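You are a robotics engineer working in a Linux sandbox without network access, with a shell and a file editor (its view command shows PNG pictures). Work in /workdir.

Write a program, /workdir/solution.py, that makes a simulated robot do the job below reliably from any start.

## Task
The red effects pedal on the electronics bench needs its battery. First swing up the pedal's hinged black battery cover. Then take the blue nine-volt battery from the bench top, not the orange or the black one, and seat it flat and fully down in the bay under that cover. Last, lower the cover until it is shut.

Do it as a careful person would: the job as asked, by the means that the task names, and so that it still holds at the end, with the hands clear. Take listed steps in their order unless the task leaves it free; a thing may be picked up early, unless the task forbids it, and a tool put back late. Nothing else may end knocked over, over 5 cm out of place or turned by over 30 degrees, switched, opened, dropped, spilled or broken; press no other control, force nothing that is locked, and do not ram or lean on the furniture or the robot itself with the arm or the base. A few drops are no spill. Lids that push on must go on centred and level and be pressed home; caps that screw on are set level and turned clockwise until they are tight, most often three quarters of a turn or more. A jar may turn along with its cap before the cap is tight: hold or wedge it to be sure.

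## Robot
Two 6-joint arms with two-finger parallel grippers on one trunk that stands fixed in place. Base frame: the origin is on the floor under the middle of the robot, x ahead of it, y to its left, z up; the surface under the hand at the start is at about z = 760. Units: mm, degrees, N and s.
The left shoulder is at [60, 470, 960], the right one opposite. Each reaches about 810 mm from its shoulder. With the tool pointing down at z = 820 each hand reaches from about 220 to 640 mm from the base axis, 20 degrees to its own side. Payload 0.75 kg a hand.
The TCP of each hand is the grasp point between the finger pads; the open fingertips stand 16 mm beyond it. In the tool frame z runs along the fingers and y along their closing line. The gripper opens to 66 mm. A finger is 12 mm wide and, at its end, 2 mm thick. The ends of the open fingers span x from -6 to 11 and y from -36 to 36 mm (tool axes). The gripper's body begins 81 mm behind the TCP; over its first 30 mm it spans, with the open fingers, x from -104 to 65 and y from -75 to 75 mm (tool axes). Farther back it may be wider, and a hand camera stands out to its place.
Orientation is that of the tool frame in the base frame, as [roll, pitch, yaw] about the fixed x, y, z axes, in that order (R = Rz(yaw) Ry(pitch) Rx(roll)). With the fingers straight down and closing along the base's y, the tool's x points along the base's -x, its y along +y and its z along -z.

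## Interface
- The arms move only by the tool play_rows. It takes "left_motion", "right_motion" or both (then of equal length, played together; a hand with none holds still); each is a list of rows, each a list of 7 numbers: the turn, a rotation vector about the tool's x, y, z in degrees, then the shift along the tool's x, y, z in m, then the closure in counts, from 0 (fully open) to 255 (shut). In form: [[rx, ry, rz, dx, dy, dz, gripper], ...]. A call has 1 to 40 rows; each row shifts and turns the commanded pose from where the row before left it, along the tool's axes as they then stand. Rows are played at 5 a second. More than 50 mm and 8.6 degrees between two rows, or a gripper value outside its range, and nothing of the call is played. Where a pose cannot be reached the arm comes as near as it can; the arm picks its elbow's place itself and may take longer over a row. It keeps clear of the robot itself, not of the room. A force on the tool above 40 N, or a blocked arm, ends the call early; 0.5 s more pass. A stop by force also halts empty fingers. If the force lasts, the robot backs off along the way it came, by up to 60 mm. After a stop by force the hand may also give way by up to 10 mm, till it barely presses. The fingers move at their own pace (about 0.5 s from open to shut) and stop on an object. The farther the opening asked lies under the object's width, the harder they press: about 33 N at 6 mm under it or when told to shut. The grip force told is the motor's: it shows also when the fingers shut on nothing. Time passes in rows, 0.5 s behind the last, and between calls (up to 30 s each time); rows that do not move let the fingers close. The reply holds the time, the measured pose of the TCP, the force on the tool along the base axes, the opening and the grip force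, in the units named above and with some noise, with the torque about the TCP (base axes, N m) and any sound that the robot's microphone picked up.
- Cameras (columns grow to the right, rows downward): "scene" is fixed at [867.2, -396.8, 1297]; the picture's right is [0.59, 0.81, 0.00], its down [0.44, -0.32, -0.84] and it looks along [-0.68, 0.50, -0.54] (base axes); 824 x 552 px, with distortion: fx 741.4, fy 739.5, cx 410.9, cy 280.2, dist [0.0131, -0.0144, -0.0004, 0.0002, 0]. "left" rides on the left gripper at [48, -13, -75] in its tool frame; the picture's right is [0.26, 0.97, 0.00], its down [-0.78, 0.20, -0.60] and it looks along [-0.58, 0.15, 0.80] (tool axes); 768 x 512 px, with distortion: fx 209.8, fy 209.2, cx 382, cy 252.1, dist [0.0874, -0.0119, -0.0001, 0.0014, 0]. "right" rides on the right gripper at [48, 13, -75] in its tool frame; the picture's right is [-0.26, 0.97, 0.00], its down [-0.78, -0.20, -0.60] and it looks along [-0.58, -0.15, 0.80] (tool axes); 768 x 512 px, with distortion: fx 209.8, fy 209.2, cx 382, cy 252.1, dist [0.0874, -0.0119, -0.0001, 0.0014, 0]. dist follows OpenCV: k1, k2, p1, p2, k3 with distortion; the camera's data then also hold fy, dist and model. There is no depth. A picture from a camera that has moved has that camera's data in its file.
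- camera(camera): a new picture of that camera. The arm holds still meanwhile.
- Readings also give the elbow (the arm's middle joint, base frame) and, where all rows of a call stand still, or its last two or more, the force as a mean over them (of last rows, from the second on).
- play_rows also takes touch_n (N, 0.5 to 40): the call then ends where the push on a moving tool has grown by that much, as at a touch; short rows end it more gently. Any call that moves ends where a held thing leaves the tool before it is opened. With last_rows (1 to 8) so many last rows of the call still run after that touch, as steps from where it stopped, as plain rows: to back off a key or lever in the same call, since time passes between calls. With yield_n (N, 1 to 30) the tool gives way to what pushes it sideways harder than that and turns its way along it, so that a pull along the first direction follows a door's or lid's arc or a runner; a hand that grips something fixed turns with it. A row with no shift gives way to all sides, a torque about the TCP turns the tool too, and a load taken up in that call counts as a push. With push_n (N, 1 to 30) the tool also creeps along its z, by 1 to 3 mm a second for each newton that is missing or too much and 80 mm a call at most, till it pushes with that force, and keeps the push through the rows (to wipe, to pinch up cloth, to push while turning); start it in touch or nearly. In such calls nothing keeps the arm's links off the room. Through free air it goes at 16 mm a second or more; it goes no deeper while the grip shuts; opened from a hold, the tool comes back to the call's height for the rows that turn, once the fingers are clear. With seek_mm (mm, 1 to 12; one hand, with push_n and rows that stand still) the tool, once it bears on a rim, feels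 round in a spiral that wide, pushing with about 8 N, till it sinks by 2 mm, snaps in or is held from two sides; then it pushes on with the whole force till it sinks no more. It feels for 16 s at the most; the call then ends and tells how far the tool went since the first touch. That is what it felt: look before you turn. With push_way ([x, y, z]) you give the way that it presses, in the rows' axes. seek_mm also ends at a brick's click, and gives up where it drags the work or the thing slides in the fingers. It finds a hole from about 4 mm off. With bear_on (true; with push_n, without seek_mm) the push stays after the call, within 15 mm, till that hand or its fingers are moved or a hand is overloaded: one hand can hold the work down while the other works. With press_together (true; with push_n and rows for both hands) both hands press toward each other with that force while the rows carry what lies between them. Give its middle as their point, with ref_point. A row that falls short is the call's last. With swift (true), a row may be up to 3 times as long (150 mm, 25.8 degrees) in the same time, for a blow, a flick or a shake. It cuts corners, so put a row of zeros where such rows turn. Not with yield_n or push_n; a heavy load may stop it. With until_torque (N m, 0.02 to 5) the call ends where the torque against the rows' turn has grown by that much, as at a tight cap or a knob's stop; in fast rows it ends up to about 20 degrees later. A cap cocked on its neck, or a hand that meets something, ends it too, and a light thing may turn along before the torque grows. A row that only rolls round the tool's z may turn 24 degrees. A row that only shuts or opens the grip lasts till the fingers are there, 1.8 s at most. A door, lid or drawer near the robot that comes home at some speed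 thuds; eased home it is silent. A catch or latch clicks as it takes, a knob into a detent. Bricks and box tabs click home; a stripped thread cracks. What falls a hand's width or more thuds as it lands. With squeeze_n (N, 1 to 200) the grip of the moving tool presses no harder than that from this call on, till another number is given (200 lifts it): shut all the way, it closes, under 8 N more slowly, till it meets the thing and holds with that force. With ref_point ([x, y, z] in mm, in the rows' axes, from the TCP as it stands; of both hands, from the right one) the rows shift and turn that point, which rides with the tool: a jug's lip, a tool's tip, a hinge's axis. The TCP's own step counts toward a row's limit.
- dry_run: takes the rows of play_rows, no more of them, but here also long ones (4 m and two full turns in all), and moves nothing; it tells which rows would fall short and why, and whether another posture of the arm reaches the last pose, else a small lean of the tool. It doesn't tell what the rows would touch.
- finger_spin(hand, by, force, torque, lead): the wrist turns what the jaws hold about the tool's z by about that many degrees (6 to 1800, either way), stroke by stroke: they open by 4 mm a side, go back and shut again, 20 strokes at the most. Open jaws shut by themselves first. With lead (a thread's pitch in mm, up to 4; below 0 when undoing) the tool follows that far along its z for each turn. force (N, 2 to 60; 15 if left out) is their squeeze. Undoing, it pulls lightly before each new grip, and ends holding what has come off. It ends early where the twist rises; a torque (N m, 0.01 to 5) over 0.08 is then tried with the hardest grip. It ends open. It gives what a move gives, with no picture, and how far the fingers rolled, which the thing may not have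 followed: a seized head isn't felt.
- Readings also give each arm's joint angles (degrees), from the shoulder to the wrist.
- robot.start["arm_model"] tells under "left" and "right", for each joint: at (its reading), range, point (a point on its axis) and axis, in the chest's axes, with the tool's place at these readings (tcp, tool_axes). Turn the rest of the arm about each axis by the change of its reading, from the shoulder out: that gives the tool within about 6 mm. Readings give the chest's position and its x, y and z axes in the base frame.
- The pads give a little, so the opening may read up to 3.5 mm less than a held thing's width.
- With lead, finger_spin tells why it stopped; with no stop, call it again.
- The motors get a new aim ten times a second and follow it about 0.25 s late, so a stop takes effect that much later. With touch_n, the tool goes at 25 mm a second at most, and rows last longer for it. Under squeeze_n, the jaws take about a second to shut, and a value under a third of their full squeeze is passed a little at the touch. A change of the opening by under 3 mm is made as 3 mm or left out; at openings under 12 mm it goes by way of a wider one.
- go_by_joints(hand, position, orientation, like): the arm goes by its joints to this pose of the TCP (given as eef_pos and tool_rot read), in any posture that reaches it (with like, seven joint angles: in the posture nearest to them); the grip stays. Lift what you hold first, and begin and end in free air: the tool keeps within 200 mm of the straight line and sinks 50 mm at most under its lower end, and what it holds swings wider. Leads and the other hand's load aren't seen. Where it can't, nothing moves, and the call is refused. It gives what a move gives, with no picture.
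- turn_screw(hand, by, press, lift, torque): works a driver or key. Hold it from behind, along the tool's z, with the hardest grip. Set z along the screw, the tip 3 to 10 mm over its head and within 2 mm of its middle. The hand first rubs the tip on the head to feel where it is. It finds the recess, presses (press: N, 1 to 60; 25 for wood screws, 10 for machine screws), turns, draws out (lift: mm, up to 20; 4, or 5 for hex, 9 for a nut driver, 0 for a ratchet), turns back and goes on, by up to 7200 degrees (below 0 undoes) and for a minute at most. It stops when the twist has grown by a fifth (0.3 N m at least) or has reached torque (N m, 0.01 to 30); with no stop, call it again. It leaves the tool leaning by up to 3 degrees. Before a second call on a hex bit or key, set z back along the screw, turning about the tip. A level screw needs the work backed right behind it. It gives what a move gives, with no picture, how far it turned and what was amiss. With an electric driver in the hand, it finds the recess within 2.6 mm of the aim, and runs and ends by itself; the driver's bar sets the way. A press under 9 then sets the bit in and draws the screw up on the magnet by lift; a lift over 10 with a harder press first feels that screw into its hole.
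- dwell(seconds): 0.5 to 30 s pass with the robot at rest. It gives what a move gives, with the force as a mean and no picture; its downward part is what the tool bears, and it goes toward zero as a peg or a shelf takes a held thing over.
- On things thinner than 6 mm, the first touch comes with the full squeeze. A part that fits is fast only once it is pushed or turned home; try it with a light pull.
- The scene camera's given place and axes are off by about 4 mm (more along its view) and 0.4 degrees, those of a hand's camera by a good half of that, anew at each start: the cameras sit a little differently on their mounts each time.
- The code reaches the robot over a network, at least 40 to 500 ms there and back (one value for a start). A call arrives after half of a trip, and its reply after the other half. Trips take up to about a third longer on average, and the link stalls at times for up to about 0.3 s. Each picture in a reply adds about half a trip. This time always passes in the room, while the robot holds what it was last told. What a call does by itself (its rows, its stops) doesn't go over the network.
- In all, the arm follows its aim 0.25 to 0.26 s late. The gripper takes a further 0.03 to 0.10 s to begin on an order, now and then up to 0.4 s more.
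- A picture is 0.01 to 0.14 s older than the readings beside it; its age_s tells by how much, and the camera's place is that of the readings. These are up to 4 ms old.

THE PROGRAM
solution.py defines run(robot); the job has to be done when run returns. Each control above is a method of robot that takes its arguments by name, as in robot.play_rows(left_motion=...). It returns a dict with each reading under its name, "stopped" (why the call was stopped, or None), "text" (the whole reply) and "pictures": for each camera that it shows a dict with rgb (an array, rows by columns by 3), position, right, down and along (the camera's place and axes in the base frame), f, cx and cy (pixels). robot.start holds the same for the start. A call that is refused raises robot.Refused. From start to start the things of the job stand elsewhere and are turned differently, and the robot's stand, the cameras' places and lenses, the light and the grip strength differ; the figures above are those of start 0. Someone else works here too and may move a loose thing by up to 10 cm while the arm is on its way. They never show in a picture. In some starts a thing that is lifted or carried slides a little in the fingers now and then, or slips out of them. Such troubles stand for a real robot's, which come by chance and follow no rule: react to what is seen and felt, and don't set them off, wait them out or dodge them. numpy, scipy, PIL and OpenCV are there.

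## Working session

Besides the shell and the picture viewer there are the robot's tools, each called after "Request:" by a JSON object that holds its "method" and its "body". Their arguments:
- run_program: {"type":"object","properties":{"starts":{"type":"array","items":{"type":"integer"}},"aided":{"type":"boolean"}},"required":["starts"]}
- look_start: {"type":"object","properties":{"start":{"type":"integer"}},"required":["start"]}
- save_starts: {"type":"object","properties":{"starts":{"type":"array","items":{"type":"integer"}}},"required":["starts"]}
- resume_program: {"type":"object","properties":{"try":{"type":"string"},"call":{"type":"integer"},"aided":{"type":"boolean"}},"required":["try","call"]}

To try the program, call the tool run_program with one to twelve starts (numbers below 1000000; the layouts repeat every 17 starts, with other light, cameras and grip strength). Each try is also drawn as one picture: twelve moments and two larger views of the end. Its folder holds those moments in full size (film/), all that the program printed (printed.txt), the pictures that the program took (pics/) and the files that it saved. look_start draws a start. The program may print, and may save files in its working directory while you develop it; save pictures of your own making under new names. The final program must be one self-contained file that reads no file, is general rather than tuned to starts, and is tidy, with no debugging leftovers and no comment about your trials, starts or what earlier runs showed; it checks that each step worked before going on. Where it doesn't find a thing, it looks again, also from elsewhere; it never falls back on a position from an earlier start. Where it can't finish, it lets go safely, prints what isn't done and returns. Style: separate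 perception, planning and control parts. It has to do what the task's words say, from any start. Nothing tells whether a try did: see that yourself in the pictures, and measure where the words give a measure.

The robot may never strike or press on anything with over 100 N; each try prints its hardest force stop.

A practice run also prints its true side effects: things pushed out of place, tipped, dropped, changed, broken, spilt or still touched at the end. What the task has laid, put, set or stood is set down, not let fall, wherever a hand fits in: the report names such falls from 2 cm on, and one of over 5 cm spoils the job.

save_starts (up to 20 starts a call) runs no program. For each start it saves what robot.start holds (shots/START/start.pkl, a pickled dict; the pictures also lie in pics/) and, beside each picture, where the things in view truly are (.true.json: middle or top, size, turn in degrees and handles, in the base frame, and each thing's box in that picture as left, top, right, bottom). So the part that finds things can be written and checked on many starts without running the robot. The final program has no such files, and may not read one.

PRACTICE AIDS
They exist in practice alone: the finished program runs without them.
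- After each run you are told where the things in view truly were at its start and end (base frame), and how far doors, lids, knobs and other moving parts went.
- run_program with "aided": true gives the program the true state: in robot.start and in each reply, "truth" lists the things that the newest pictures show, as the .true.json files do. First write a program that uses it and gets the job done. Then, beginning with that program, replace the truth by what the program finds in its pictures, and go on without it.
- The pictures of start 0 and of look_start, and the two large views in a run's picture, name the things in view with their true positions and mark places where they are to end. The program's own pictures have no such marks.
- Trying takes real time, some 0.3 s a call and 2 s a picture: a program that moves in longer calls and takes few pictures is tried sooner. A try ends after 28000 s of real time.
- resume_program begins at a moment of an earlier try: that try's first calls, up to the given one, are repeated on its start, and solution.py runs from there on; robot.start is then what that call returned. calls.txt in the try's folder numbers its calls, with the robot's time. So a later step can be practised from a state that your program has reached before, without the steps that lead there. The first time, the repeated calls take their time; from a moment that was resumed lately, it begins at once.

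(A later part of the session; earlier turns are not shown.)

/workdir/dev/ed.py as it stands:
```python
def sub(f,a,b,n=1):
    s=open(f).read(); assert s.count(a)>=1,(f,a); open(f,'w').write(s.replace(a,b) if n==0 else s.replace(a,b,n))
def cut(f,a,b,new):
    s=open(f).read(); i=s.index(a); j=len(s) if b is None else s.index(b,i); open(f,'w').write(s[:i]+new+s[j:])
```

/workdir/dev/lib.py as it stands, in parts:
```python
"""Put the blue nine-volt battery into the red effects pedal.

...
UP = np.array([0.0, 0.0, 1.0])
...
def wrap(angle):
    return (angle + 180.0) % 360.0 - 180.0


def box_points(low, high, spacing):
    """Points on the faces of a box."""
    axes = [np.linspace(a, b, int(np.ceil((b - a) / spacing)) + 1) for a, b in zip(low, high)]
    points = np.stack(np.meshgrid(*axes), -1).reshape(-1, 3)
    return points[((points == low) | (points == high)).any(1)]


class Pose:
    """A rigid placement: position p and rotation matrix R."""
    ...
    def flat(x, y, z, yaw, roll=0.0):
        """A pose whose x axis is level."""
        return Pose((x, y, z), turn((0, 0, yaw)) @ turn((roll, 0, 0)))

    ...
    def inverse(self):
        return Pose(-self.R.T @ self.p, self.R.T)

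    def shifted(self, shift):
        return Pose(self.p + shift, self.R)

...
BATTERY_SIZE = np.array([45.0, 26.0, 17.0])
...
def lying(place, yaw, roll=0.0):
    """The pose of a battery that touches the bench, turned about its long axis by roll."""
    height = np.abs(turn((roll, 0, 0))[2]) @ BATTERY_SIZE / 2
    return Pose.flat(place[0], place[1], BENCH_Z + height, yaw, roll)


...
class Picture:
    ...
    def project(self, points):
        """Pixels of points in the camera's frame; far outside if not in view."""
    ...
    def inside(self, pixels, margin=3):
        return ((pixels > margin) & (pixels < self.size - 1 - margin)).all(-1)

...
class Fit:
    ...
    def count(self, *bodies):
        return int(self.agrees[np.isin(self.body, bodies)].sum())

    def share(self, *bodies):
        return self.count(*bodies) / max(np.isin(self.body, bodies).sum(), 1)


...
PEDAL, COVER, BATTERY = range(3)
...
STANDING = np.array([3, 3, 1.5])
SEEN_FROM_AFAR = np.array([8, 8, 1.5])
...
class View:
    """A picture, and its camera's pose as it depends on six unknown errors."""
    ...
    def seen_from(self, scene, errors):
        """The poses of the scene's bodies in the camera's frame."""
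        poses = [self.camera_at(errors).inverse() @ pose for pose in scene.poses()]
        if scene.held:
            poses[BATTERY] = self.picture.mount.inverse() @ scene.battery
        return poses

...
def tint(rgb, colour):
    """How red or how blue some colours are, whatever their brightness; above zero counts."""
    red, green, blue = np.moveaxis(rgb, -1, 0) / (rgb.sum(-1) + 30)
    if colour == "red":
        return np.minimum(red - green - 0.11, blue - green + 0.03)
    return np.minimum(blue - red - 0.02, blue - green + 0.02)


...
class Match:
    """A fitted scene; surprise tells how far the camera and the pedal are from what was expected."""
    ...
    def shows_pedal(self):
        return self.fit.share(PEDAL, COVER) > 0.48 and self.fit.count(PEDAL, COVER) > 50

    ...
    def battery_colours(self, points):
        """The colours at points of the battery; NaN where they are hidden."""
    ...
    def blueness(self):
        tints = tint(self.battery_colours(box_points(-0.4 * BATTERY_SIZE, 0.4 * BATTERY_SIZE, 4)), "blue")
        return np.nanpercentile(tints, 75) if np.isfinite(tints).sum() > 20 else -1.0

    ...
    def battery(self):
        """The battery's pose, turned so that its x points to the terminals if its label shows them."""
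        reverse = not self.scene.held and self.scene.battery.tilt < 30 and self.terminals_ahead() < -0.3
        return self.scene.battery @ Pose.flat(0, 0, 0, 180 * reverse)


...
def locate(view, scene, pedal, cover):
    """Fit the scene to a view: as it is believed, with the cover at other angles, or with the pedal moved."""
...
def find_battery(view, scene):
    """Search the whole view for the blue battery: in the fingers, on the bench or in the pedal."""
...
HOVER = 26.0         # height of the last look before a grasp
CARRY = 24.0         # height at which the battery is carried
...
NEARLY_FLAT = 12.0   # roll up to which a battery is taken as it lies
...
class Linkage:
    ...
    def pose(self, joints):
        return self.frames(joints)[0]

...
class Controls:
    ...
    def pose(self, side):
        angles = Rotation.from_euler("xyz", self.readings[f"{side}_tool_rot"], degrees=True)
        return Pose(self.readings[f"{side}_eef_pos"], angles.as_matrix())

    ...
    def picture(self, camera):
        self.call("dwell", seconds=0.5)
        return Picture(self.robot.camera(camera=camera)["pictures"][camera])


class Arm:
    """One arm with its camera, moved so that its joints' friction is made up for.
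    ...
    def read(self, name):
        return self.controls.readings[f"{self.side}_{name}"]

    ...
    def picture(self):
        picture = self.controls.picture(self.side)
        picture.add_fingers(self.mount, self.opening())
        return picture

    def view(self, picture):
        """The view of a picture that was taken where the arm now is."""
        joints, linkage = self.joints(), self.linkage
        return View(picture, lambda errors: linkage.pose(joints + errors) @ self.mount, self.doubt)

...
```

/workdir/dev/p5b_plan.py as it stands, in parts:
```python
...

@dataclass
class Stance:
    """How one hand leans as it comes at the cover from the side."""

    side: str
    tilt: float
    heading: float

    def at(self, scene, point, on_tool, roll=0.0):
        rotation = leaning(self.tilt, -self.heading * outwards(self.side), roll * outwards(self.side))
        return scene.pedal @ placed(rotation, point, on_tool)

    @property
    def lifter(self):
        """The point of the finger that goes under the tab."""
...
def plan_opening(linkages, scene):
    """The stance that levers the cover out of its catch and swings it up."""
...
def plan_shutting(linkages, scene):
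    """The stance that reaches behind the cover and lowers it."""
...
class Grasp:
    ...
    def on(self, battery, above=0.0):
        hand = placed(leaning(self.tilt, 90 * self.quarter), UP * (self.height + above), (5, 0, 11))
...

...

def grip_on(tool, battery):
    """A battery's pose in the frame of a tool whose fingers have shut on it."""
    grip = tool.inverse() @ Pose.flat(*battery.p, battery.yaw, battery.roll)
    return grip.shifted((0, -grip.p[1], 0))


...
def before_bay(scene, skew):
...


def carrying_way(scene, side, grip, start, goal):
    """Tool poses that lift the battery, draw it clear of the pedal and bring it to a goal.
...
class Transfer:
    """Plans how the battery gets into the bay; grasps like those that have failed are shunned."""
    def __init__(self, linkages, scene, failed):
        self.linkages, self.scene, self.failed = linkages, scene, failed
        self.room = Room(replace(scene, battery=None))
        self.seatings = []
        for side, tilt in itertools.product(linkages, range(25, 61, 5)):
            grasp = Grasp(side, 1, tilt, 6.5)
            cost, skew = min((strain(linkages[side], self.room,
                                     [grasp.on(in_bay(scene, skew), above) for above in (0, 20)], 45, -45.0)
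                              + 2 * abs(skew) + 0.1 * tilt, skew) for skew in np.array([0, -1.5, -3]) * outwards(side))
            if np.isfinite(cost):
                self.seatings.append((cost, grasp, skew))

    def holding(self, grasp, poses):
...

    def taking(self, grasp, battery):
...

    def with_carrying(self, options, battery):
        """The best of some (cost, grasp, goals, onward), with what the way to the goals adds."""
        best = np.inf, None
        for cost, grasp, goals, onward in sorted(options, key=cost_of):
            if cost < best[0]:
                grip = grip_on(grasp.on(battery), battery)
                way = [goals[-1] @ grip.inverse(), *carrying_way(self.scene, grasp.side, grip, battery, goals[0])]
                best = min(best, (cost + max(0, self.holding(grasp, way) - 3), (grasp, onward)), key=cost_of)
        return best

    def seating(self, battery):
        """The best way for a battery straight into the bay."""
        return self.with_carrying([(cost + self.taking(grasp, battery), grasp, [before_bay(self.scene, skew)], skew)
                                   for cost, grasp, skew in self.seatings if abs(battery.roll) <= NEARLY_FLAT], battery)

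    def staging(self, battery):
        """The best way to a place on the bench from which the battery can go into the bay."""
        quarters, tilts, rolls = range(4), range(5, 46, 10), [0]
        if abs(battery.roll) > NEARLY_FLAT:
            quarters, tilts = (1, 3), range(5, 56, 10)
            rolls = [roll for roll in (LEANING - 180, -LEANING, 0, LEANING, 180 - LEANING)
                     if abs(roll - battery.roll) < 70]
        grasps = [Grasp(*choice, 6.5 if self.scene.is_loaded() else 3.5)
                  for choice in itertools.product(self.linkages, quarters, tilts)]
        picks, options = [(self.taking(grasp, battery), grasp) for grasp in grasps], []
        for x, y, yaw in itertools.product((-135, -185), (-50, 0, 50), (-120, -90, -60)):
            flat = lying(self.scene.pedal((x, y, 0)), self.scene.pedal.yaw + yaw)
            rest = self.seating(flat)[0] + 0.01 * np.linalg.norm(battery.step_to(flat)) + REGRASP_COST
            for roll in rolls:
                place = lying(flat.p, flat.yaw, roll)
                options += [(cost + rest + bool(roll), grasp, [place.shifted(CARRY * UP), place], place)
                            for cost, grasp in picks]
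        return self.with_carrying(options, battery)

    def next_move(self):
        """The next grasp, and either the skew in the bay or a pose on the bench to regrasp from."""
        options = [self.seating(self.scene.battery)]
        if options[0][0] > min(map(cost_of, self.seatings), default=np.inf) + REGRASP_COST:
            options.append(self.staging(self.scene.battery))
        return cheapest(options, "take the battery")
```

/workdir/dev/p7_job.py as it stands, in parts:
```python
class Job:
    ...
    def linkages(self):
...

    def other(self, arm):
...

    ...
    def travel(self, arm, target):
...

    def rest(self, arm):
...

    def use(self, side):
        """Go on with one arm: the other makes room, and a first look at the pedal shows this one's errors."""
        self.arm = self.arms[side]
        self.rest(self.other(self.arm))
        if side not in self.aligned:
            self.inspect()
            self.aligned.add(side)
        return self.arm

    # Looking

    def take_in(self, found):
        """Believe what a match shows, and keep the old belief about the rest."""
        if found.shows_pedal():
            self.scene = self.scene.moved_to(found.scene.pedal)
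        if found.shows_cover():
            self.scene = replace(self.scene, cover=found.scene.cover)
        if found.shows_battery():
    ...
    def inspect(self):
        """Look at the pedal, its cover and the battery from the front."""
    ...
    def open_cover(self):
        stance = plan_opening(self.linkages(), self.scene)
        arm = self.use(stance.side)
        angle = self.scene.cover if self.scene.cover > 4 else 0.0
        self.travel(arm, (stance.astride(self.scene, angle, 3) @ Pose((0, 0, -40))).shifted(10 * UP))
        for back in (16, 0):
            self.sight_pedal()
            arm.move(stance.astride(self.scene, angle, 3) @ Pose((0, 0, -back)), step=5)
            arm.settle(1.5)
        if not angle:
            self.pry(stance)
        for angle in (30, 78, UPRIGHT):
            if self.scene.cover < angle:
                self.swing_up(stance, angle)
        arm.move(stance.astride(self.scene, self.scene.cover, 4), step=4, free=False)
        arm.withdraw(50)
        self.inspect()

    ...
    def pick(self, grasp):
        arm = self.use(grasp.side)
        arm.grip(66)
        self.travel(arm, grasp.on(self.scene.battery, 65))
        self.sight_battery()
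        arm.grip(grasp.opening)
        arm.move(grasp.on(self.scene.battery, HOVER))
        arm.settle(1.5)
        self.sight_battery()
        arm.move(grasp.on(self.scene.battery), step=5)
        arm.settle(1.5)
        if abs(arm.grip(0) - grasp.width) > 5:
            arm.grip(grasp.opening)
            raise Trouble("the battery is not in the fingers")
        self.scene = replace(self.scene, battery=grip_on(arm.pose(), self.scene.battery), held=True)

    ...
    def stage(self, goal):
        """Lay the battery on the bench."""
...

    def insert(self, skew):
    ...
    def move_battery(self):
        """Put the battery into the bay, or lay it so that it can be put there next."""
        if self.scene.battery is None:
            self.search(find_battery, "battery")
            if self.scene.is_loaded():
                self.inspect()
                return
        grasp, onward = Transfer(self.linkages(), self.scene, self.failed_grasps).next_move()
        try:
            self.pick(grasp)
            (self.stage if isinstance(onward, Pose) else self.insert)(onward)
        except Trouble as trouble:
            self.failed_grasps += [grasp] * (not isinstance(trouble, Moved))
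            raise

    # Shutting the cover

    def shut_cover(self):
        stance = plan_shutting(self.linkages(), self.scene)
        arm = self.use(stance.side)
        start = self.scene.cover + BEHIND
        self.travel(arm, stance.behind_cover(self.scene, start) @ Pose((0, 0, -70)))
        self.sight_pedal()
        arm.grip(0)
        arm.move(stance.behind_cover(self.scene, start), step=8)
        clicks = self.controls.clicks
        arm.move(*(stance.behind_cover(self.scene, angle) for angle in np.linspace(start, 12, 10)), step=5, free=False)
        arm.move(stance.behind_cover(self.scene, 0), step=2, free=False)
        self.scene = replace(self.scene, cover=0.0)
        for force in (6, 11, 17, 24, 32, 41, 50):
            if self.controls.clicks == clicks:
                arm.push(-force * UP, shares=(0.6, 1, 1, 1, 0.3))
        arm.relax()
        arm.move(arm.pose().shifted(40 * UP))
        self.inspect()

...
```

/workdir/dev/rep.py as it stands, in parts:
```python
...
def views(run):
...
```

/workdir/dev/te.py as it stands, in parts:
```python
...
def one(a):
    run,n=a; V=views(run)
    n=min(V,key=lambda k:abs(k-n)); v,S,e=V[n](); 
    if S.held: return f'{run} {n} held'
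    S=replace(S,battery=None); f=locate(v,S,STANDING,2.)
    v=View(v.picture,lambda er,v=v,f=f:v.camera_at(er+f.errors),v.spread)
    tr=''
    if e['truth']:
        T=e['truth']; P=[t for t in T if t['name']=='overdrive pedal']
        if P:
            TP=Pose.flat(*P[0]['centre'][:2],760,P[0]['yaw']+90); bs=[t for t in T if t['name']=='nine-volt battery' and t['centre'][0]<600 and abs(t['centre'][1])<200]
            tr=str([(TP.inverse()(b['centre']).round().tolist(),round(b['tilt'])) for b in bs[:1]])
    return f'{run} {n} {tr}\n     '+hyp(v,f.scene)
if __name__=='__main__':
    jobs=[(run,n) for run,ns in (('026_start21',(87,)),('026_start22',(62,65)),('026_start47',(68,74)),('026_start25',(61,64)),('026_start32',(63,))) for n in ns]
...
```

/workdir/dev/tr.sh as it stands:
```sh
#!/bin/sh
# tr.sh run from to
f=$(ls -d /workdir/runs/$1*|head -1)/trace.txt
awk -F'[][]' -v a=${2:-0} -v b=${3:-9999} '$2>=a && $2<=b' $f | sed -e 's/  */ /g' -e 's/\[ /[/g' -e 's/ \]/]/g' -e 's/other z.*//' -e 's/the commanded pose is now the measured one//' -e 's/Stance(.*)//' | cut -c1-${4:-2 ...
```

View /workdir/m1.png

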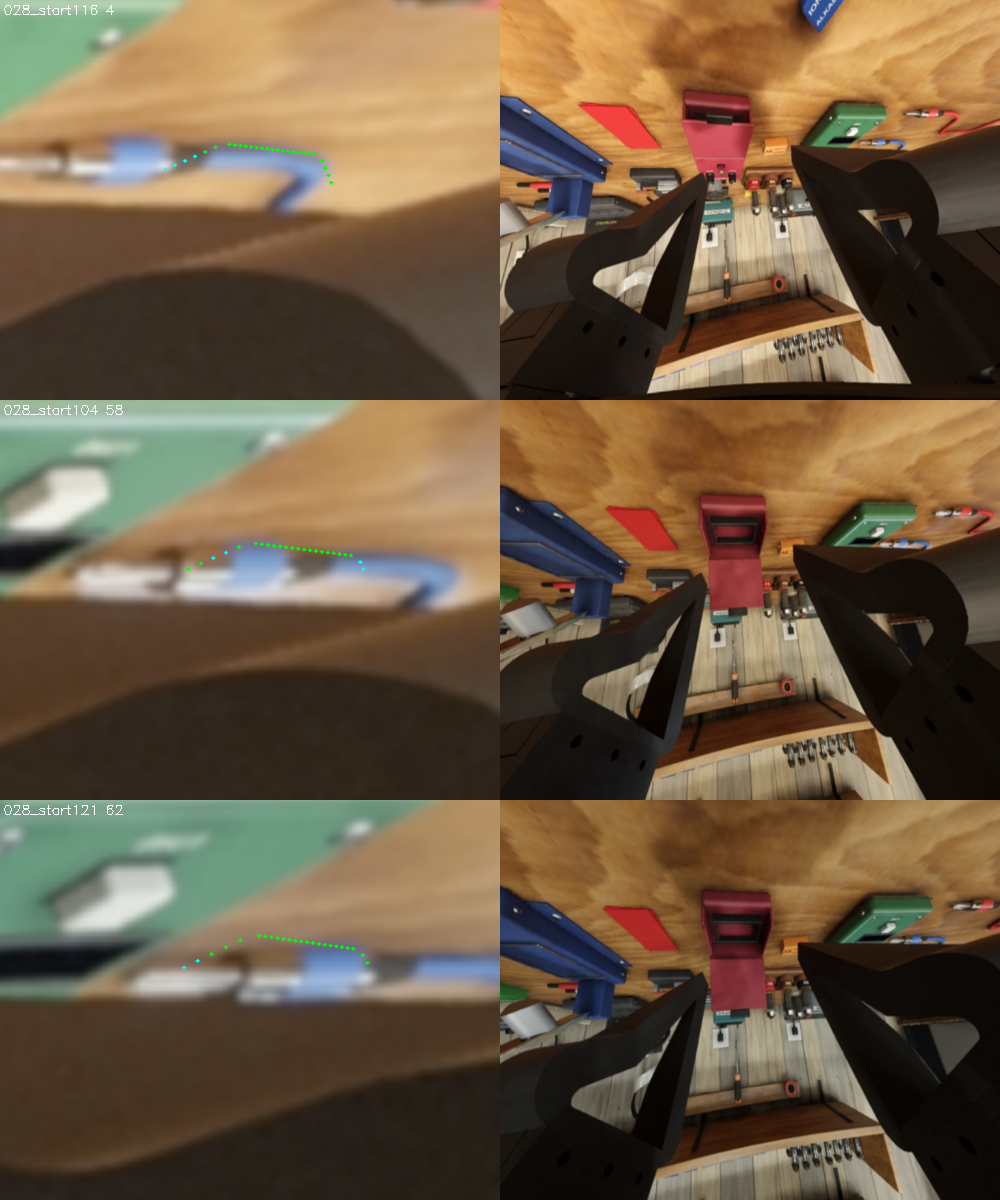

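```bash
cd /workdir/dev; ./tr.sh 028_start118 70 104 250 | grep -v -E "settle|grip"; echo; ./tr.sh 028_start121 104 190 250| grep -v -E "settle|grip [lr]"; echo; ./tr.sh 028_start113 56 76 250| grep -v -E "settle|grip [lr]"
```

```text
[70] LOOK r ped 0.92/228 cov 1.00/117 bat 1.00/64 err [0.1 0. 0. -0. -0. 0.] P [576.1 -46.4] 2.1 cover 96.4 B [-184.3 49.4 8.5] -90 0 || P [570.0, -51.0] 1.0 0 cover 96.1 B [-183.2 49.2 8.] -90 0
[71] go r 6 at [388.8 -3.3 25.8] miss [0.2 -0.5 1.2 0. 0.1 0.1] 
[72] == insert -0.0 t 183.8
[73] !! play_rows stopped in row 13 (right hand): the held thing left the tool;  []
[73] TROUBLE the right arm was stopped on its way
[73] == free_hand t 187.6
[75] go r 5 at [418.4 -39.7 101.4] miss [1.6 -1.3 -3.7 -0.7 -0.3 -0.2] touch
[76] go r 4 at [440.9 -49.9 129.5] miss [0.3 -1.4 -4.5 -0.6 0.2 -0.5] 
[79] LOOK r ped 0.94/248 cov 0.87/96 bat 0.00/0 err [-0. 0.2 0.1 0.3 -0.2 -0.] P [573.6 -48.1] 1.8 cover 96.8 || P [570.0, -51.0] 1.0 0 cover 96.1
[79] == move_battery t 195.9
[79] == search find_battery battery t 195.9
[80] go r 12 at [297. -268.8 245.5] miss [3. -1.2 -5.5 -1.7 0.5 -0.4] 
[82] == pick Grasp(side='right', quarter=1, tilt=45, height=6.5) t 212.7
[83] go r 20 at [427.6 -33.1 91.7] miss [0.8 -2.3 -0.4 -0.5 0.2 0.1] 
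[85] LOOK r ped 0.98/282 cov 1.00/121 bat 1.00/54 err [-0.1 -0.3 -0.2 -0.1 0.5 0.4] P [575. -52.4] 1.4 cover 96.1 B [-141.9 20.4 8.5] -93 0 || P [570.0, -51.0] 1.0 0 cover 96.1 B [-142.6 22.5 8.] -92 0
[85] TROUBLE the battery is not to be seen
[85] == free_hand t 223.3
[87] go r 5 at [397.2 -31.5 125.9] miss [0.5 -0.8 1.7 -0. -0.1 0.1] touch
[88] go r 8 at [439.5 -55.5 123.5] miss [0.6 -0.2 1.5 0.1 -0. 0.1] 
[90] LOOK r ped 0.95/249 cov 0.87/97 bat 0.00/0 err [-0. 0.2 0.2 0.2 0. 0.1] P [574.6 -52.4] 1.1 cover 96.5 || P [570.0, -51.0] 1.0 0 cover 96.1
[90] == move_battery t 235.8
[90] == search find_battery battery t 235.8
[91] go r 12 at [299.1 -270. 243.7] miss [0.9 -0. -3.7 -1. 0.4 -0.3] 
[93] == pick Grasp(side='right', quarter=1, tilt=25, height=6.5) t 253.2
[94] go r 13 at [432.2 -35.7 90.] miss [0.9 -0.5 2. 0.3 -0.2 -0.] 
[96] LOOK r ped 0.85/224 cov 0.93/103 bat 1.00/64 err [-0.1 -0.1 -0. -0.2 0.4 0.1] P [574.6 -53.9] 1.0 cover 96.4 B [-142.4 21.1 8.5] -92 0 || P [570.0, -51.0] 1.0 0 cover 96.1 B [-142.6 22.5 8.] -92 0
[98] go r 3 at [432.1 -36.3 51.5] miss [-0.4 1. 1.5 0.2 0.1 0.4] 
[101] LOOK r ped 0.86/222 cov 0.96/116 bat 1.00/64 err [-0. -0. -0. 0.2 0.1 -0.1] P [575. -54.1] 1.0 cover 97.2 B [-178.2 -19.2 8.5] -92 0 || P [570.0, -51.0] 1.0 0 cover 96.1 B [-178.3 -17.9 8.] -93 0
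[101] TROUBLE the battery has moved
[101] == free_hand t 270.7
[103] go r 5 at [410.4 -34.2 89.4] miss [0.7 0.3 3.4 0.1 -0.5 -0.1] touch
[103] == move_battery t 275.1
[103] == pick Grasp(side='right', quarter=1, tilt=25, height=6.5) t 275.1

[104] LOOK r ped 0.86/129 cov 0.97/117 bat 1.00/64 err [0. -0. -0. 0. -0. -0.1] P [569.9 -53.] 1.9 cover 97.1 B [-138.8 -24.4 8.4] -88 0 || P [571.0, -51.0] 1.0 0 cover 97.3 B [-139.5 -24.6 8.] -88 0
[105] go r 6 at [429.4 -82. 27.5] miss [-0.6 -0.1 -1. 0. -0. 0.1] 
[106] == insert -0.0 t 241.9
[107] go r 8 at [445.7 -58.6 62.9] miss [2.1 1.6 2.7 0.3 -0.3 -0.2] 
[109] LOOK r ped 0.98/63 cov 1.00/103 bat 0.98/56 err [0. 0.1 0. -0. 0. 0.] P [569.9 -53.2] 2.2 cover 98.1 B [-121.6 -0.9 43.8] -90 1 grip [10.1 -0.2 16.2] || P [571.0, -51.0] 1.0 0 cover 97.3 B [-123.1 -1.9 44.] -90 0
[110] !! play_rows stopped in row 8 (right hand): the held thing left the tool;  []
[110] TROUBLE the right arm was stopped on its way
[110] == free_hand t 248.2
[112] go r 5 at [474.6 -58.5 102.4] miss [0.1 0.7 -4.5 -0.6 0.1 0.1] touch
[113] go r 4 at [435. -56.1 133.3] miss [-0. -2.4 -8.3 -0.9 0.4 0.] 
[116] LOOK r ped 0.88/215 cov 0.95/105 bat 1.00/64 err [0. -0.1 -0. 0.2 0.1 -0.1] P [569.5 -53.8] 1.7 cover 98.2 B [-95.8 -3.3 13.] -98 90 || P [571.0, -51.0] 1.0 0 cover 97.3 B [-96.1 -3.3 13.] -99 90
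[116] == move_battery t 255.2
[116] == pick Grasp(side='right', quarter=1, tilt=55, height=3.5) t 255.2
[117] go r 11 at [468.3 -60.9 95.8] miss [-0.6 1.6 -3.9 -0.1 0.1 0.] 
[119] LOOK r ped 0.87/202 cov 0.99/102 bat 1.00/37 err [0.1 -0.1 -0.3 -0.5 -0.2 0.5] P [569.6 -54.3] 1.6 cover 98.5 B [-95.9 -2.9 13.] -98 90 || P [571.0, -51.0] 1.0 0 cover 97.3 B [-96.1 -3.3 13.] -99 90
[119] TROUBLE the battery is not to be seen
[119] == free_hand t 272.9
[121] go r 5 at [433.1 -54.4 125.8] miss [-0.2 1.2 -0.6 -0.2 0.1 0.5] touch
[122] go r 11 at [434.2 -57.4 127.9] miss [0.5 -0.7 -2.9 -0.4 0.4 -0.1] 
[124] LOOK r ped 0.92/219 cov 0.87/97 bat 1.00/64 err [0. -0. -0. 0.2 0.1 -0.1] P [569.4 -54.7] 1.6 cover 97.7 B [-95.7 -3.2 13.] -98 90 || P [571.0, -51.0] 1.0 0 cover 97.3 B [-96.1 -3.3 13.] -99 90
[124] == move_battery t 284.7
[124] == pick Grasp(side='right', quarter=1, tilt=55, height=3.5) t 284.7
[125] go r 11 at [467.6 -60.8 91.8] miss [0.2 0.9 0.1 0. -0.1 0.2] 
[127] LOOK r ped 0.90/210 cov 1.00/101 bat 1.00/41 err [0.1 -0.1 -0.3 -0.4 -0.2 0.4] P [569.6 -55.2] 1.3 cover 98.2 B [-95.9 -3.1 13.] -98 90 || P [571.0, -51.0] 1.0 0 cover 97.3 B [-96.1 -3.3 13.] -99 90
[127] TROUBLE the battery is not to be seen
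[127] == free_hand t 299.2
[129] go r 5 at [432.6 -54.3 120.8] miss [-0.6 1.4 -0. -0.2 0.1 0.6] touch
[130] go r 11 at [435.3 -57.3 127.6] miss [-0.7 -1. -2.6 -0.2 0.3 -0.1] 
[132] LOOK r ped 0.92/220 cov 0.88/98 bat 1.00/63 err [0. -0. -0. 0.2 0.1 -0.1] P [569.1 -55.6] 1.3 cover 97.6 B [-95.7 -3.2 13.] -98 90 || P [571.0, -51.0] 1.0 0 cover 97.3 B [-96.1 -3.3 13.] -99 90
[132] == move_battery t 310.6
[132] == pick Grasp(side='right', quarter=1, tilt=25, height=3.5) t 310.6
[133] go r 7 at [470.5 -59.4 90.7] miss [2.9 -1.6 2.8 -0.2 -0.4 0.1] 
[135] LOOK r ped 0.84/190 cov 0.96/91 bat 1.00/64 err [-0. -0. -0. -0.2 0.3 -0.1] P [568.1 -55.8] 1.8 cover 97.8 B [-95.8 -3.5 12.9] -98 90 || P [571.0, -51.0] 1.0 0 cover 97.3 B [-96.1 -3.3 13.] -99 90
[137] go r 3 at [472.9 -62.4 54.1] miss [-0.6 0.2 0.4 -0. 0.2 -0.2] 
[139] LOOK r ped 0.87/151 cov 0.89/87 bat 1.00/62 err [0. 0. 0. 0. 0.1 -0.] P [568.3 -56.1] 1.8 cover 98.2 B [-95.5 -3.4 12.9] -99 90 || P [571.0, -51.0] 1.0 0 cover 97.3 B [-96.1 -3.3 13.] -99 90
[140] go r 5 at [473. -63.9 28.6] miss [-0.1 1.4 -0.1 0.1 -0.3 -0.] 
[141] == stage (array([385.3, -109.7, 773.6]), -119) t 334.4
[142] go r 31 at [398.7 -115.2 44.5] miss [-0.8 -1.5 -0.7 -0.5 -0. -0.4] 
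[144] LOOK r ped 0.00/0 cov 0.00/0 bat 0.98/63 err [0. 0. 0. 0. 0. 0.] P [568.3 -56.1] 1.8 cover 98.2 B [-183.6 -47. 36.9] -120 30 grip [6.6 -0.3 14.2] || P [571.0, -51.0] 1.0 0 cover 97.3 B [-183.9 -51.8 34.] -120 28
[145] go r 7 at [402. -111.9 23.9] miss [-4.2 -4.3 -5.5 -1.2 0.5 0.2] touch
[146] push r [-0. -0. -3.] at [403.4 -111.4 24.] F [-2.8, -2.6, 2.9] lead [-0.1 0.4 0.1 -0.1 0. 0.] q2 54.1 open 44.0
[146] == let_go 0 14 t 347.2
[149] go r 5 at [405.6 -109.1 54.9] miss [0.4 -0.3 2.1 -0. -0.2 -0.] touch
[150] == move_battery t 352.5
[150] == pick Grasp(side='right', quarter=1, tilt=25, height=6.5) t 352.5
[151] go r 20 at [393.5 -104.6 93.7] miss [-2.6 -0.1 -1.7 -0.5 0.4 0.2] 
[153] LOOK r ped 0.99/105 cov 0.00/0 bat 1.00/64 err [-0.1 -0.1 -0.1 -0.1 0.1 0.2] P [567.6 -54.6] 1.3 cover 98.2 B [-174.9 -48.8 8.5] -118 0 || P [571.0, -51.0] 1.0 0 cover 97.3 B [-174.9 -48. 8.] -118 0
[155] go r 3 at [395.6 -106.2 56.2] miss [-1.9 -1.1 -3.1 -0.4 0.4 0.1] 
[158] LOOK r ped 1.00/9 cov 0.00/0 bat 1.00/64 err [0. 0. 0. 0. -0. -0.] P [567.6 -54.6] 1.3 cover 98.2 B [-174.2 -49. 8.5] -118 0 || P [571.0, -51.0] 1.0 0 cover 97.3 B [-174.9 -48. 8.] -118 0
[159] go r 6 at [394.9 -108.1 27.9] miss [-0.5 0.7 -0.8 0.3 0.2 0.1] 
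[160] == insert -0.0 t 369.4
[161] go r 16 at [447.7 -54.2 62.4] miss [0.9 -3.1 3. -0. -0.4 -0.4] 
[163] LOOK r ped 0.74/115 cov 0.92/111 bat 0.98/60 err [0.1 0.1 0.1 0. -0. -0.1] P [567.9 -55.7] 1.7 cover 98.6 B [-120.8 4.8 42.6] -90 2 grip [7.7 -0.3 16.8] || P [571.0, -51.0] 1.0 0 cover 97.3 B [-122.9 5.1 43.] -90 1
[164] go r 10 at [521.2 -57.6 61.1] miss [2.9 0.8 2.8 -0.1 -0.5 0.2] 
[167] LOOK r ped 0.87/161 cov 0.82/54 bat 0.97/60 err [0. 0.1 0. 0. -0.1 -0.] P [567.6 -56.7] 1.9 cover 98.2 B [-41.7 1.5 45.5] -90 0 grip [7.7 -0.3 16.8] || P [571.0, -51.0] 1.0 0 cover 97.3 B [-43. 1.8 46.] -90 3
[168] go r 2 at [524.4 -56.3 62.] miss [-0.8 -1.6 -3. 0. 0.2 -0.1] 
[179] go r 5 at [526.3 -58.4 44.2] miss [-2.6 0.4 -1.3 -0.2 0.5 -0.2] touch
[180] push r [-0. -0. -3.] at [526.1 -58.4 44.3] F [-6.7, -7.0, 4.5] lead [-0.1 0.7 0.3 0.1 0. 0.2] q2 52.3 open 44.0
[180] == let_go 18.0 4 t 394.8
[183] go r 5 at [525.4 -58.7 70.9] miss [1.1 0.8 5.6 0.4 -0.7 0.3] touch
[185] go r 9 at [433.6 -63.8 123.8] miss [-1. 2.7 1.2 0.1 0.3 0.2] 
[187] LOOK r ped 0.89/192 cov 0.89/99 bat 1.00/43 err [0. -0. -0. 0.1 -0.1 0.1] P [568.2 -56.7] 1.9 cover 97.6 B [-40.4 0.8 26.3] -90 0 || P [570.0, -52.0] 1.0 0 cover 97.3 B [-40. 0.7 26.] -89 0
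[187] == shut_cover t 404.0
[189] go r 40 at [579.2 -140.7 154.4] miss [0.5 -2.2 -0.6 -0.7 -0.1 -0.3] 

[56] go l 6 at [392.2 -33. 21.9] miss [-3.7 0. -1.2 -0.1 0.4 -0.2] touch
[57] push l [-0. -0. -3.] at [391.9 -32.8 22.] F [-10.1, 14.7, 3.3] lead [-0. -0.3 0.9 0.2 -0.7 -0.] q2 52.9 open 43.9
[57] == let_go 0 14 t 197.2
[60] go l 5 at [393.4 -35.6 52.] miss [-0.2 0.8 2.6 -0.1 -0.2 0.] touch
[61] == move_battery t 203.8
[61] == pick Grasp(side='right', quarter=1, tilt=25, height=6.5) t 203.8
[62] go l 15 at [298.8 269.4 242.7] miss [1.2 0.6 -2.7 1.5 0.9 0.] 
[63] go r 21 at [393.8 -34.9 87.7] miss [-1.9 2.8 4.4 1.1 0. 0.1] 
[65] LOOK r ped 0.96/209 cov 1.00/97 bat 0.00/0 err [-0.1 0. 0. 0.1 -0. -0.2] P [568.5 -94.7] -3.5 cover 95.0 B [-179.9 51.7 8.5] -120 0 || P [571.0, -97.0] -3.0 0 cover 95.8 B [-257.1 32.6 8.] -122 0
[65] TROUBLE the battery is not to be seen
[65] == free_hand t 214.7
[67] go r 5 at [378. -24.5 120.4] miss [0.9 2.1 7.8 0.7 -0.5 -0.3] touch
[68] go r 12 at [435.6 -88.7 123.1] miss [-1.9 2.2 1.9 0.8 0.4 0.1] 
[70] LOOK r ped 0.92/240 cov 0.87/97 bat 0.00/0 err [0. -0.1 0. 0.2 0.1 0.] P [569.4 -94.2] -3.7 cover 95.5 || P [571.0, -97.0] -3.0 0 cover 95.8
[70] == move_battery t 228.0
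[70] == search find_battery battery t 228.0
[71] go r 14 at [295.5 -268.5 241.9] miss [4.5 -1.5 -1.9 -1.5 0.9 -0.4] 
[73] == pick Grasp(side='right', quarter=1, tilt=25, height=6.5) t 246.3
[74] go r 24 at [313.6 -58.7 85.3] miss [-1.6 3.4 6.8 0.9 0. 0.4] 
[76] LOOK r ped 0.93/95 cov 1.00/61 bat 1.00/64 err [-0.1 -0.2 -0.1 0.4 0.1 -0.2] P [568.3 -99.4] -4.2 cover 96.2 B [-259.2 31.9 8.5] -121 0 || P [571.0, -97.0] -3.0 0 cover 95.8 B [-257.1 32.6 8.] -122 0
```

```bash
cd /workdir/dev; cat > th.py <<'E'
exec(open('rep.py').read())
def sb(self):
    return self.fit.share(BATTERY) >= 0.62 and self.fit.count(BATTERY) > 15 and self.blueness() > 0.01
Match.shows_battery=sb
def one(run):
    V=views(run); out=[]
    for n in sorted(V):
        v,S,e=V[n]()
        if S.held or e['opening']<50: continue
        cam=v.camera_at(np.zeros(6))
        if abs(S.pedal.inverse()(cam.p)[1])>70 and S.pedal.inverse()(cam.p)[0]>-100 and cam.p[2]<900: continue
        S=replace(S,battery=None); f=locate(v,S,STANDING if n>5 else SEEN_FROM_AFAR,2.)
        if f.shows_pedal():
            v=View(v.picture,lambda er,v=v,f=f:v.camera_at(er+f.errors),Arm.LATER_DOUBT); S=f.scene
        g=find_battery(v,S); T=e['truth'] or []
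        P=[t for t in T if t['name']=='overdrive pedal']
        bs=[t for t in T if t['name']=='nine-volt battery' and not(abs(t['yaw']+82)<.6 and t['centre'][0]==585) and t['centre'][0]<584]
        if not g:
            out.append(dict(run=run,n=n,found=False,there=bool(bs))); continue
        B=g.scene.battery; pose=g.view.seen_from(g.scene,g.errors)[2]
        corners=pose(box_points(-BATTERY_SIZE/2,BATTERY_SIZE/2,99)); ins=v.picture.inside(v.picture.project(corners)).all()
        d=dy=np.nan
        if bs:
            b=min(bs,key=lambda t:np.linalg.norm(B.p-t['centre']))
            if P and f.shows_pedal():
                TP=Pose.flat(*P[0]['centre'][:2],760,P[0]['yaw']+90); d=np.linalg.norm(TP.inverse()(b['centre'])-S.pedal.inverse()(B.p))
            else: d=np.linalg.norm(B.p-b['centre'])
            dy=abs(wrap(2*(B.yaw-b['yaw']))/2)
        t=tint(g.battery_colours(box_points(-0.4*BATTERY_SIZE,0.4*BATTERY_SIZE,4)),'blue')
        out.append(dict(run=run,n=n,found=True,there=bool(bs),share=g.fit.share(2),count=g.fit.count(2),ins=ins,d=d,dy=dy,dist=np.linalg.norm(pose.p),roll=B.roll,tr=bs and b['tilt'],med=np.nanmedian(t),frac=np.nanmean(t[np.isfinite(t)]>0),p=B.p))
    return out
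if __name__=='__main__':
    runs=[os.path.basename(d) for d in sorted(glob.glob('/workdir/runs/02[578]_*'))]
    from multiprocessing import Pool
    with Pool(2) as P: R=sum(P.map(one,runs,1),[])
    pickle.dump(R,open('th.pkl','wb'))
E
export OMP_NUM_THREADS=1; time timeout 3000 python3 th.py
```

```text
Still running in the background as job /tmp/bash_jobs.1000/a2df69abb304 (pid 7386).
```

```bash
cd /workdir/dev; mkdir -p old/v6; cp p*.py old/v6/; python3 - <<'E'
from ed import *
cut('p7_job.py','    def use(self, side):','    # Looking','''    def prepare(self, plan):
        """Plan for either arm; the other makes room, and a first look shows the chosen one's errors."""
        while True:
            choice = plan(self.linkages(), self.scene)
            self.arm = self.arms[choice.side]
            self.rest(self.other(self.arm))
            if choice.side in self.aligned:
                return choice
            self.inspect()
            self.aligned.add(choice.side)

''')
sub('p7_job.py','''        stance = plan_opening(self.linkages(), self.scene)
        arm = self.use(stance.side)
''','''        stance, arm = self.prepare(plan_opening), self.arm
''')
sub('p7_job.py','''        stance = plan_shutting(self.linkages(), self.scene)
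        arm = self.use(stance.side)
''','''        stance, arm = self.prepare(plan_shutting), self.arm
''')
sub('p7_job.py','''        arm = self.use(grasp.side)
        arm.grip(66)
        self.travel(arm, grasp.on(self.scene.battery, 65))
''','''        arm = self.arm
        arm.grip(66)
        self.travel(arm, grasp.on(self.scene.battery, HOVER + 8) @ Pose((0, 0, -35)))
''')
cut('p7_job.py','        grasp, onward = Transfer(','    # Shutting the cover','''        try:
            move = self.prepare(lambda linkages, scene: Transfer(linkages, scene, self.failed_grasps).next_move())
        except Trouble:
            self.scene = replace(self.scene, battery=None)
            raise
        try:
            self.pick(move.grasp)
            if move.place:
                self.stage(move.place)
            else:
                self.insert(move.skew)
        except Trouble as trouble:
            self.failed_grasps += [move.grasp] * (not isinstance(trouble, Moved))
            raise

''')
sub('p5b_plan.py','''def grip_on(tool, battery):''','''@dataclass
class Move:
    """A grasp and its end: a place on the bench to regrasp from, or else the bay, with some skew."""

    grasp: Grasp
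    place: Pose = None
    skew: float = 0.0

    @property
    def side(self):
        return self.grasp.side


def grip_on(tool, battery):''')
cut('p5b_plan.py','    def with_carrying(self','    def staging(self','''    def with_carrying(self, options, battery):
        """The best of some (cost, move) pairs, with what the way to the move's end adds."""
        best = np.inf, None
        for cost, move in sorted(options, key=cost_of):
            if cost < best[0]:
                grip = grip_on(move.grasp.on(battery), battery)
                goal = move.place.shifted(CARRY * UP) if move.place else before_bay(self.scene, move.skew)
                way = [(move.place or goal) @ grip.inverse(), *carrying_way(self.scene, move.side, grip, battery, goal)]
                best = min(best, (cost + max(0, self.holding(move.grasp, way) - 3), move), key=cost_of)
        return best

    def seating(self, battery):
        """The best way for a battery straight into the bay."""
        return self.with_carrying([(cost + self.taking(move.grasp, battery), move)
                                   for cost, move in self.seatings if abs(battery.roll) <= NEARLY_FLAT], battery)

''')
sub('p5b_plan.py','self.seatings.append((cost, grasp, skew))','self.seatings.append((cost, Move(grasp, skew=skew)))')
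sub('p5b_plan.py','''            for roll in rolls:
                place = lying(flat.p, flat.yaw, roll)
                options += [(cost + rest + bool(roll), grasp, [place.shifted(CARRY * UP), place], place)
                            for cost, grasp in picks]
''','''            options += [(cost + rest + bool(roll), Move(grasp, lying(flat.p, flat.yaw, roll)))
                        for roll in rolls for cost, grasp in picks]
''')
sub('p5b_plan.py','''        """The next grasp, and either the skew in the bay or a pose on the bench to regrasp from."""
''','')
E
grep -n "next_move" *.py
```

```text
lib.py:1137:    def next_move(self):
lib.py:1605:        grasp, onward = Transfer(self.linkages(), self.scene, self.failed_grasps).next_move()
p5b_plan.py:292:    def next_move(self):
p7_job.py:256:            move = self.prepare(lambda linkages, scene: Transfer(linkages, scene, self.failed_grasps).next_move())
t14.py:9:        try: g,o=Transfer(K,S,[]).next_move()
```

```bash
cd /workdir/dev; cat > ti.py <<'E'
import pickle,numpy as np
np.set_printoptions(precision=0,suppress=True)
R=pickle.load(open('th.pkl','rb')); F=[r for r in R if r['found']]
bad=[r for r in F if not r['d']<6 or r['dy']>8 or (abs(abs(r['roll'])-(r['tr'] if r['tr']<135 else 0))>25)]
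good=[r for r in F if not any(r is b for b in bad)]
print(len(R),len(F),len(good),len(bad),'missed',sum(r['there'] and not r['found'] for r in R))
for r in bad: print(r['run'],r['n'],'sh %.2f cnt %d ins %d d %.0f dy %.0f dist %.0f roll %.0f tr %s med %.2f frac %.2f'%(r['share'],r['count'],r['ins'],r['d'],r['dy'],r['dist'],r['roll'],r['tr'],r['med'],r['frac']),r['p'])
for k in ('share','count','dist','med','frac','d'): print(k,np.percentile([r[k] for r in good],[0,1,5,25,50,95,100]).round(2).tolist())
print('good, cut:',sorted((r['count'],round(r['share'],2),round(r['d'],1)) for r in good if not r['ins']))
print('good, whole, low:',sorted((r['count'],round(float(r['share']),2)) for r in good if r['ins'] and r['count']<40))
E
python3 ti.py | sed 's/np.float64//g'
```

```text
311 239 214 25 missed 72
025_start102 75 sh 0.91 cnt 58 ins 1 d 20 dy 1 dist 139 roll -0 tr 0 med 0.23 frac 0.96 [446.  60. 769.]
025_start105 39 sh 1.00 cnt 64 ins 1 d 7 dy 0 dist 154 roll 0 tr 0 med 0.19 frac 1.00 [437. 214. 768.]
025_start105 45 sh 1.00 cnt 64 ins 1 d 7 dy 0 dist 120 roll -0 tr 0 med 0.21 frac 0.99 [437. 214. 769.]
025_start109 4 sh 0.89 cnt 17 ins 0 d 12 dy 88 dist 183 roll 0 tr 0 med 0.18 frac 1.00 [415. -40. 768.]
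025_start109 46 sh 1.00 cnt 64 ins 1 d 9 dy 1 dist 124 roll -0 tr 0 med 0.23 frac 0.96 [416. -26. 768.]
025_start109 92 sh 0.84 cnt 49 ins 1 d 21 dy 0 dist 210 roll -2 tr 0 med 0.12 frac 0.97 [ 527. -104.  802.]
025_start110 51 sh 0.86 cnt 43 ins 1 d 6 dy 0 dist 160 roll -0 tr 0 med 0.20 frac 0.97 [399. 196. 769.]
025_start110 116 sh 0.85 cnt 50 ins 1 d 8 dy 2 dist 220 roll 87 tr 0 med 0.06 frac 1.00 [528. -61. 792.]
027_start22 104 sh 0.88 cnt 46 ins 1 d 9 dy 1 dist 213 roll 1 tr 180 med 0.10 frac 0.97 [521.  -6. 792.]
027_start25 4 sh 0.86 cnt 18 ins 0 d 9 dy 0 dist 232 roll 90 tr 0 med 0.12 frac 0.83 [427. 102. 773.]
027_start25 62 sh 0.96 cnt 45 ins 1 d 1 dy 1 dist 222 roll 10 tr 90 med 0.27 frac 1.00 [537. -51. 792.]
027_start25 75 sh 0.87 cnt 55 ins 1 d 4 dy 0 dist 217 roll 7 tr 90 med 0.27 frac 1.00 [535. -51. 793.]
028_start104 58 sh 0.88 cnt 22 ins 1 d 392 dy 11 dist 482 roll 90 tr 0 med 0.08 frac 0.58 [580. 322. 773.]
028_start104 107 sh 0.86 cnt 42 ins 0 d 24 dy 1 dist 194 roll -2 tr 0 med 0.10 frac 0.87 [524. -77. 800.]
028_start113 65 sh 0.77 cnt 17 ins 0 d 13 dy 90 dist 138 roll 0 tr 0 med 0.14 frac 0.91 [310. -34. 769.]
028_start116 4 sh 0.82 cnt 23 ins 1 d 382 dy 77 dist 510 roll -0 tr 0 med -0.01 frac 0.49 [607. 312. 769.]
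028_start117 42 sh 0.98 cnt 63 ins 1 d 16 dy 2 dist 146 roll -0 tr 0 med 0.18 frac 0.98 [449.  22. 769.]
028_start117 51 sh 1.00 cnt 64 ins 1 d 14 dy 2 dist 121 roll -0 tr 0 med 0.21 frac 0.99 [451.  22. 768.]
028_start117 77 sh 1.00 cnt 41 ins 1 d 8 dy 1 dist 233 roll -1 tr 0 med 0.04 frac 0.87 [516. -91. 791.]
028_start118 90 sh 0.71 cnt 17 ins 0 d 20 dy 90 dist 158 roll 0 tr 0 med 0.24 frac 1.00 [414. -24. 768.]
028_start118 138 sh 1.00 cnt 49 ins 1 d 7 dy 1 dist 219 roll -2 tr 0 med 0.11 frac 0.96 [530. -55. 787.]
028_start121 62 sh 0.92 cnt 23 ins 1 d 361 dy 10 dist 449 roll 0 tr 0 med -0.22 frac 0.29 [579. 291. 769.]
028_start121 158 sh 1.00 cnt 64 ins 1 d 6 dy 1 dist 117 roll -0 tr 0 med 0.27 frac 1.00 [ 395. -108.  768.]
028_start122 48 sh 1.00 cnt 64 ins 1 d 6 dy 2 dist 145 roll 0 tr 0 med 0.18 frac 0.98 [436. 225. 768.]
028_start122 52 sh 1.00 cnt 64 ins 1 d 6 dy 2 dist 113 roll -0 tr 0 med 0.19 frac 0.98 [436. 225. 769.]
share [0.62, 0.7, 0.84, 0.97, 1.0, 1.0, 1.0]
count [17.0, 18.26, 29.65, 44.5, 63.0, 64.0, 64.0]
dist [88.96, 110.57, 113.24, 138.75, 159.25, 234.81, 336.53]
med [0.02, 0.05, 0.08, 0.19, 0.22, 0.27, 0.28]
frac [0.65, 0.78, 0.88, 0.96, 0.98, 1.0, 1.0]
d [0.16, 0.25, 0.55, 0.92, 1.47, 4.07, 5.98]
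good, cut: [(17, (0.65), (3.0)), (17, (0.85), (2.2)), (18, (0.75), (5.1)), (20, (0.71), (4.3)), (20, (0.8), (1.5)), (21, (1.0), (3.9)), (23, (0.62), (3.6)), (23, (0.77), (2.2)), (29, (0.91), (1.1)), (29, (1.0), (0.4)), (30, (1.0), (1.9)), (31, (0.91), (1.9)), (32, (0.94), (2.0)), (34, (0.79), (4.4)), (37, (0.7), (1.1)), (37, (1.0), (0.7)), (39, (0.76), (1.0)), (40, (0.83), (1.0)), (40, (0.85), (3.3)), (41, (1.0), (0.4)), (42, (0.88), (1.3)), (44, (0.96), (3.1)), (46, (0.79), (0.8)), (46, (1.0), (3.5)), (47, (0.89), (2.0)), (48, (0.84), (3.7)), (48, (0.98), (1.3)), (49, (0.94), (2.3)), (49, (0.96), (1.5)), (50, (0.94), (3.2)), (53, (0.91), (0.9)), (54, (1.0), (0.9)), (56, (1.0), (2.0)), (59, (0.94), (1.3)), (63, (1.0), (1.5)), (63, (1.0), (1.6)), (64, (1.0), (2.3))]
good, whole, low: [(29, 1.0), (30, 1.0), (32, 1.0), (35, 1.0), (35, 1.0), (36, 1.0), (37, 1.0), (37, 1.0), (39, 1.0), (39, 1.0), (39, 1.0)]
```

```bash
cd /workdir/dev; ./tr.sh 028_start117 30 80 250 | grep -E "LOOK|=="; ./tr.sh 025_start102 66 80 250 | grep -E "LOOK|=="
```

```text
[35] LOOK l ped 0.96/251 cov 1.00/61 bat 1.00/64 err [0.1 0. 0.1 0.4 0.2 -0.3] P [561.4 -103.5] 2.1 cover 93.8 B [-102.2 120.4 8.4] -43 0 || P [570.0, -100.0] 3.0 0 cover 93.9 B [-100.8 120.4 8.] -43 0
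[35] == move_battery t 95.3
[35] == pick Grasp(side='right', quarter=1, tilt=25, height=6.5) t 95.3
[39] LOOK r ped 0.95/247 cov 0.91/101 bat 1.00/64 err [0. -0.1 0.1 0.1 -0.1 0.] P [565.4 -103.7] 1.0 cover 94.1 B [-101.2 121.2 8.4] -43 0 || P [570.0, -100.0] 3.0 0 cover 93.9 B [-100.8 120.4 8.] -43 0
[42] LOOK r ped 0.20/35 cov 0.00/0 bat 0.98/63 err [0. 0. -0. 0. -0.1 0.] P [565.4 -103.7] 1.0 cover 94.1 B [-114.3 127.8 8.5] -43 0 || P [570.0, -100.0] 3.0 0 cover 93.9 B [-100.8 120.4 8.] -43 0
[51] LOOK r ped 0.05/6 cov 0.00/0 bat 1.00/64 err [0.1 -0. -0. 0.1 -0.1 -0.] P [565.4 -103.7] 1.0 cover 94.1 B [-112.9 128.4 8.5] -43 0 || P [570.0, -100.0] 3.0 0 cover 93.9 B [-100.8 120.4 8.] -43 0
[54] == insert -0.0 t 135.7
[57] LOOK r ped 0.95/111 cov 0.86/79 bat 1.00/62 err [-0.2 0.1 0.1 0.2 0.1 0.3] P [563.5 -101.7] 1.0 cover 94.8 B [-117.7 -3.6 46.8] -91 2 grip [7.2 -0.4 17.2] || P [570.0, -100.0] 3.0 0 cover 93.9 B [-118.4 -3.8 46.] -90 2
[61] LOOK r ped 0.85/166 cov 0.84/62 bat 1.00/56 err [-0.2 0.1 0.1 -0.4 -0.2 0.2] P [564.1 -97.7] 0.3 cover 95.8 B [-41.3 -7.4 45.1] -90 1 grip [7.4 -0.4 17.] || P [570.0, -100.0] 3.0 0 cover 93.9 B [-42.5 -7.8 46.] -89 1
[66] == let_go 18.0 4 t 157.5
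[73] LOOK r ped 0.93/202 cov 0.88/97 bat 1.00/40 err [0.2 -0.1 -0.1 -0.3 -0.2 -0.4] P [565.9 -99.9] 0.3 cover 94.6 B [-43.7 1. 26.7] -88 1 || P [570.0, -99.0] 2.0 0 cover 93.9 B [-43. 0.5 26.] -88 0
[73] == shut_cover t 167.9
[77] LOOK r ped 0.86/137 cov 0.60/28 bat 1.00/49 err [0. -0.1 -0.2 -0.6 -0.8 -0.7] P [555.6 -85.3] 1.8 cover -22.8 B [-42.8 -1.1 30.9] -87 6 || P [570.0, -99.0] 2.0 0 cover 93.9 B [-43. 0.5 26.] -88 0
[68] LOOK l ped 0.91/241 cov 0.90/100 bat 0.92/59 err [-0. -0.2 -0.2 0.2 0.1 -0.1] P [551.7 -64.4] -0.9 cover 94.9 B [-103.5 114.3 8.5] -115 0 || P [570.0, -50.0] 1.0 0 cover 95.1 B [-102. 113.8 8.] -115 0
[68] == move_battery t 171.5
[68] == pick Grasp(side='right', quarter=2, tilt=25, height=3.5) t 171.5
[72] LOOK r ped 0.97/253 cov 0.90/100 bat 0.97/62 err [0.8 -1.5 1.5 0.1 3.4 3.2] P [554.6 -62.6] -0.8 cover 95.2 B [-103. 115.5 8.5] -115 0 || P [570.0, -50.0] 1.0 0 cover 95.1 B [-102. 113.8 8.] -115 0
[75] LOOK r ped 0.06/10 cov 0.00/0 bat 0.91/58 err [-0.1 0.2 0.1 -0.3 -0. -0.1] P [554.6 -62.6] -0.8 cover 95.2 B [-110.6 121.5 8.5] -114 0 || P [570.0, -50.0] 1.0 0 cover 95.1 B [-102. 113.8 8.] -115 0
[80] LOOK r ped 0.30/23 cov 0.00/0 bat 0.91/58 err [-0.1 0.1 0. -0.3 -0.2 0.1] P [554.6 -62.6] -0.8 cover 95.2 B [-107.9 120.2 8.5] -114 0 || P [570.0, -50.0] 1.0 0 cover 95.1 B [-102. 113.8 8.] -115 0
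```

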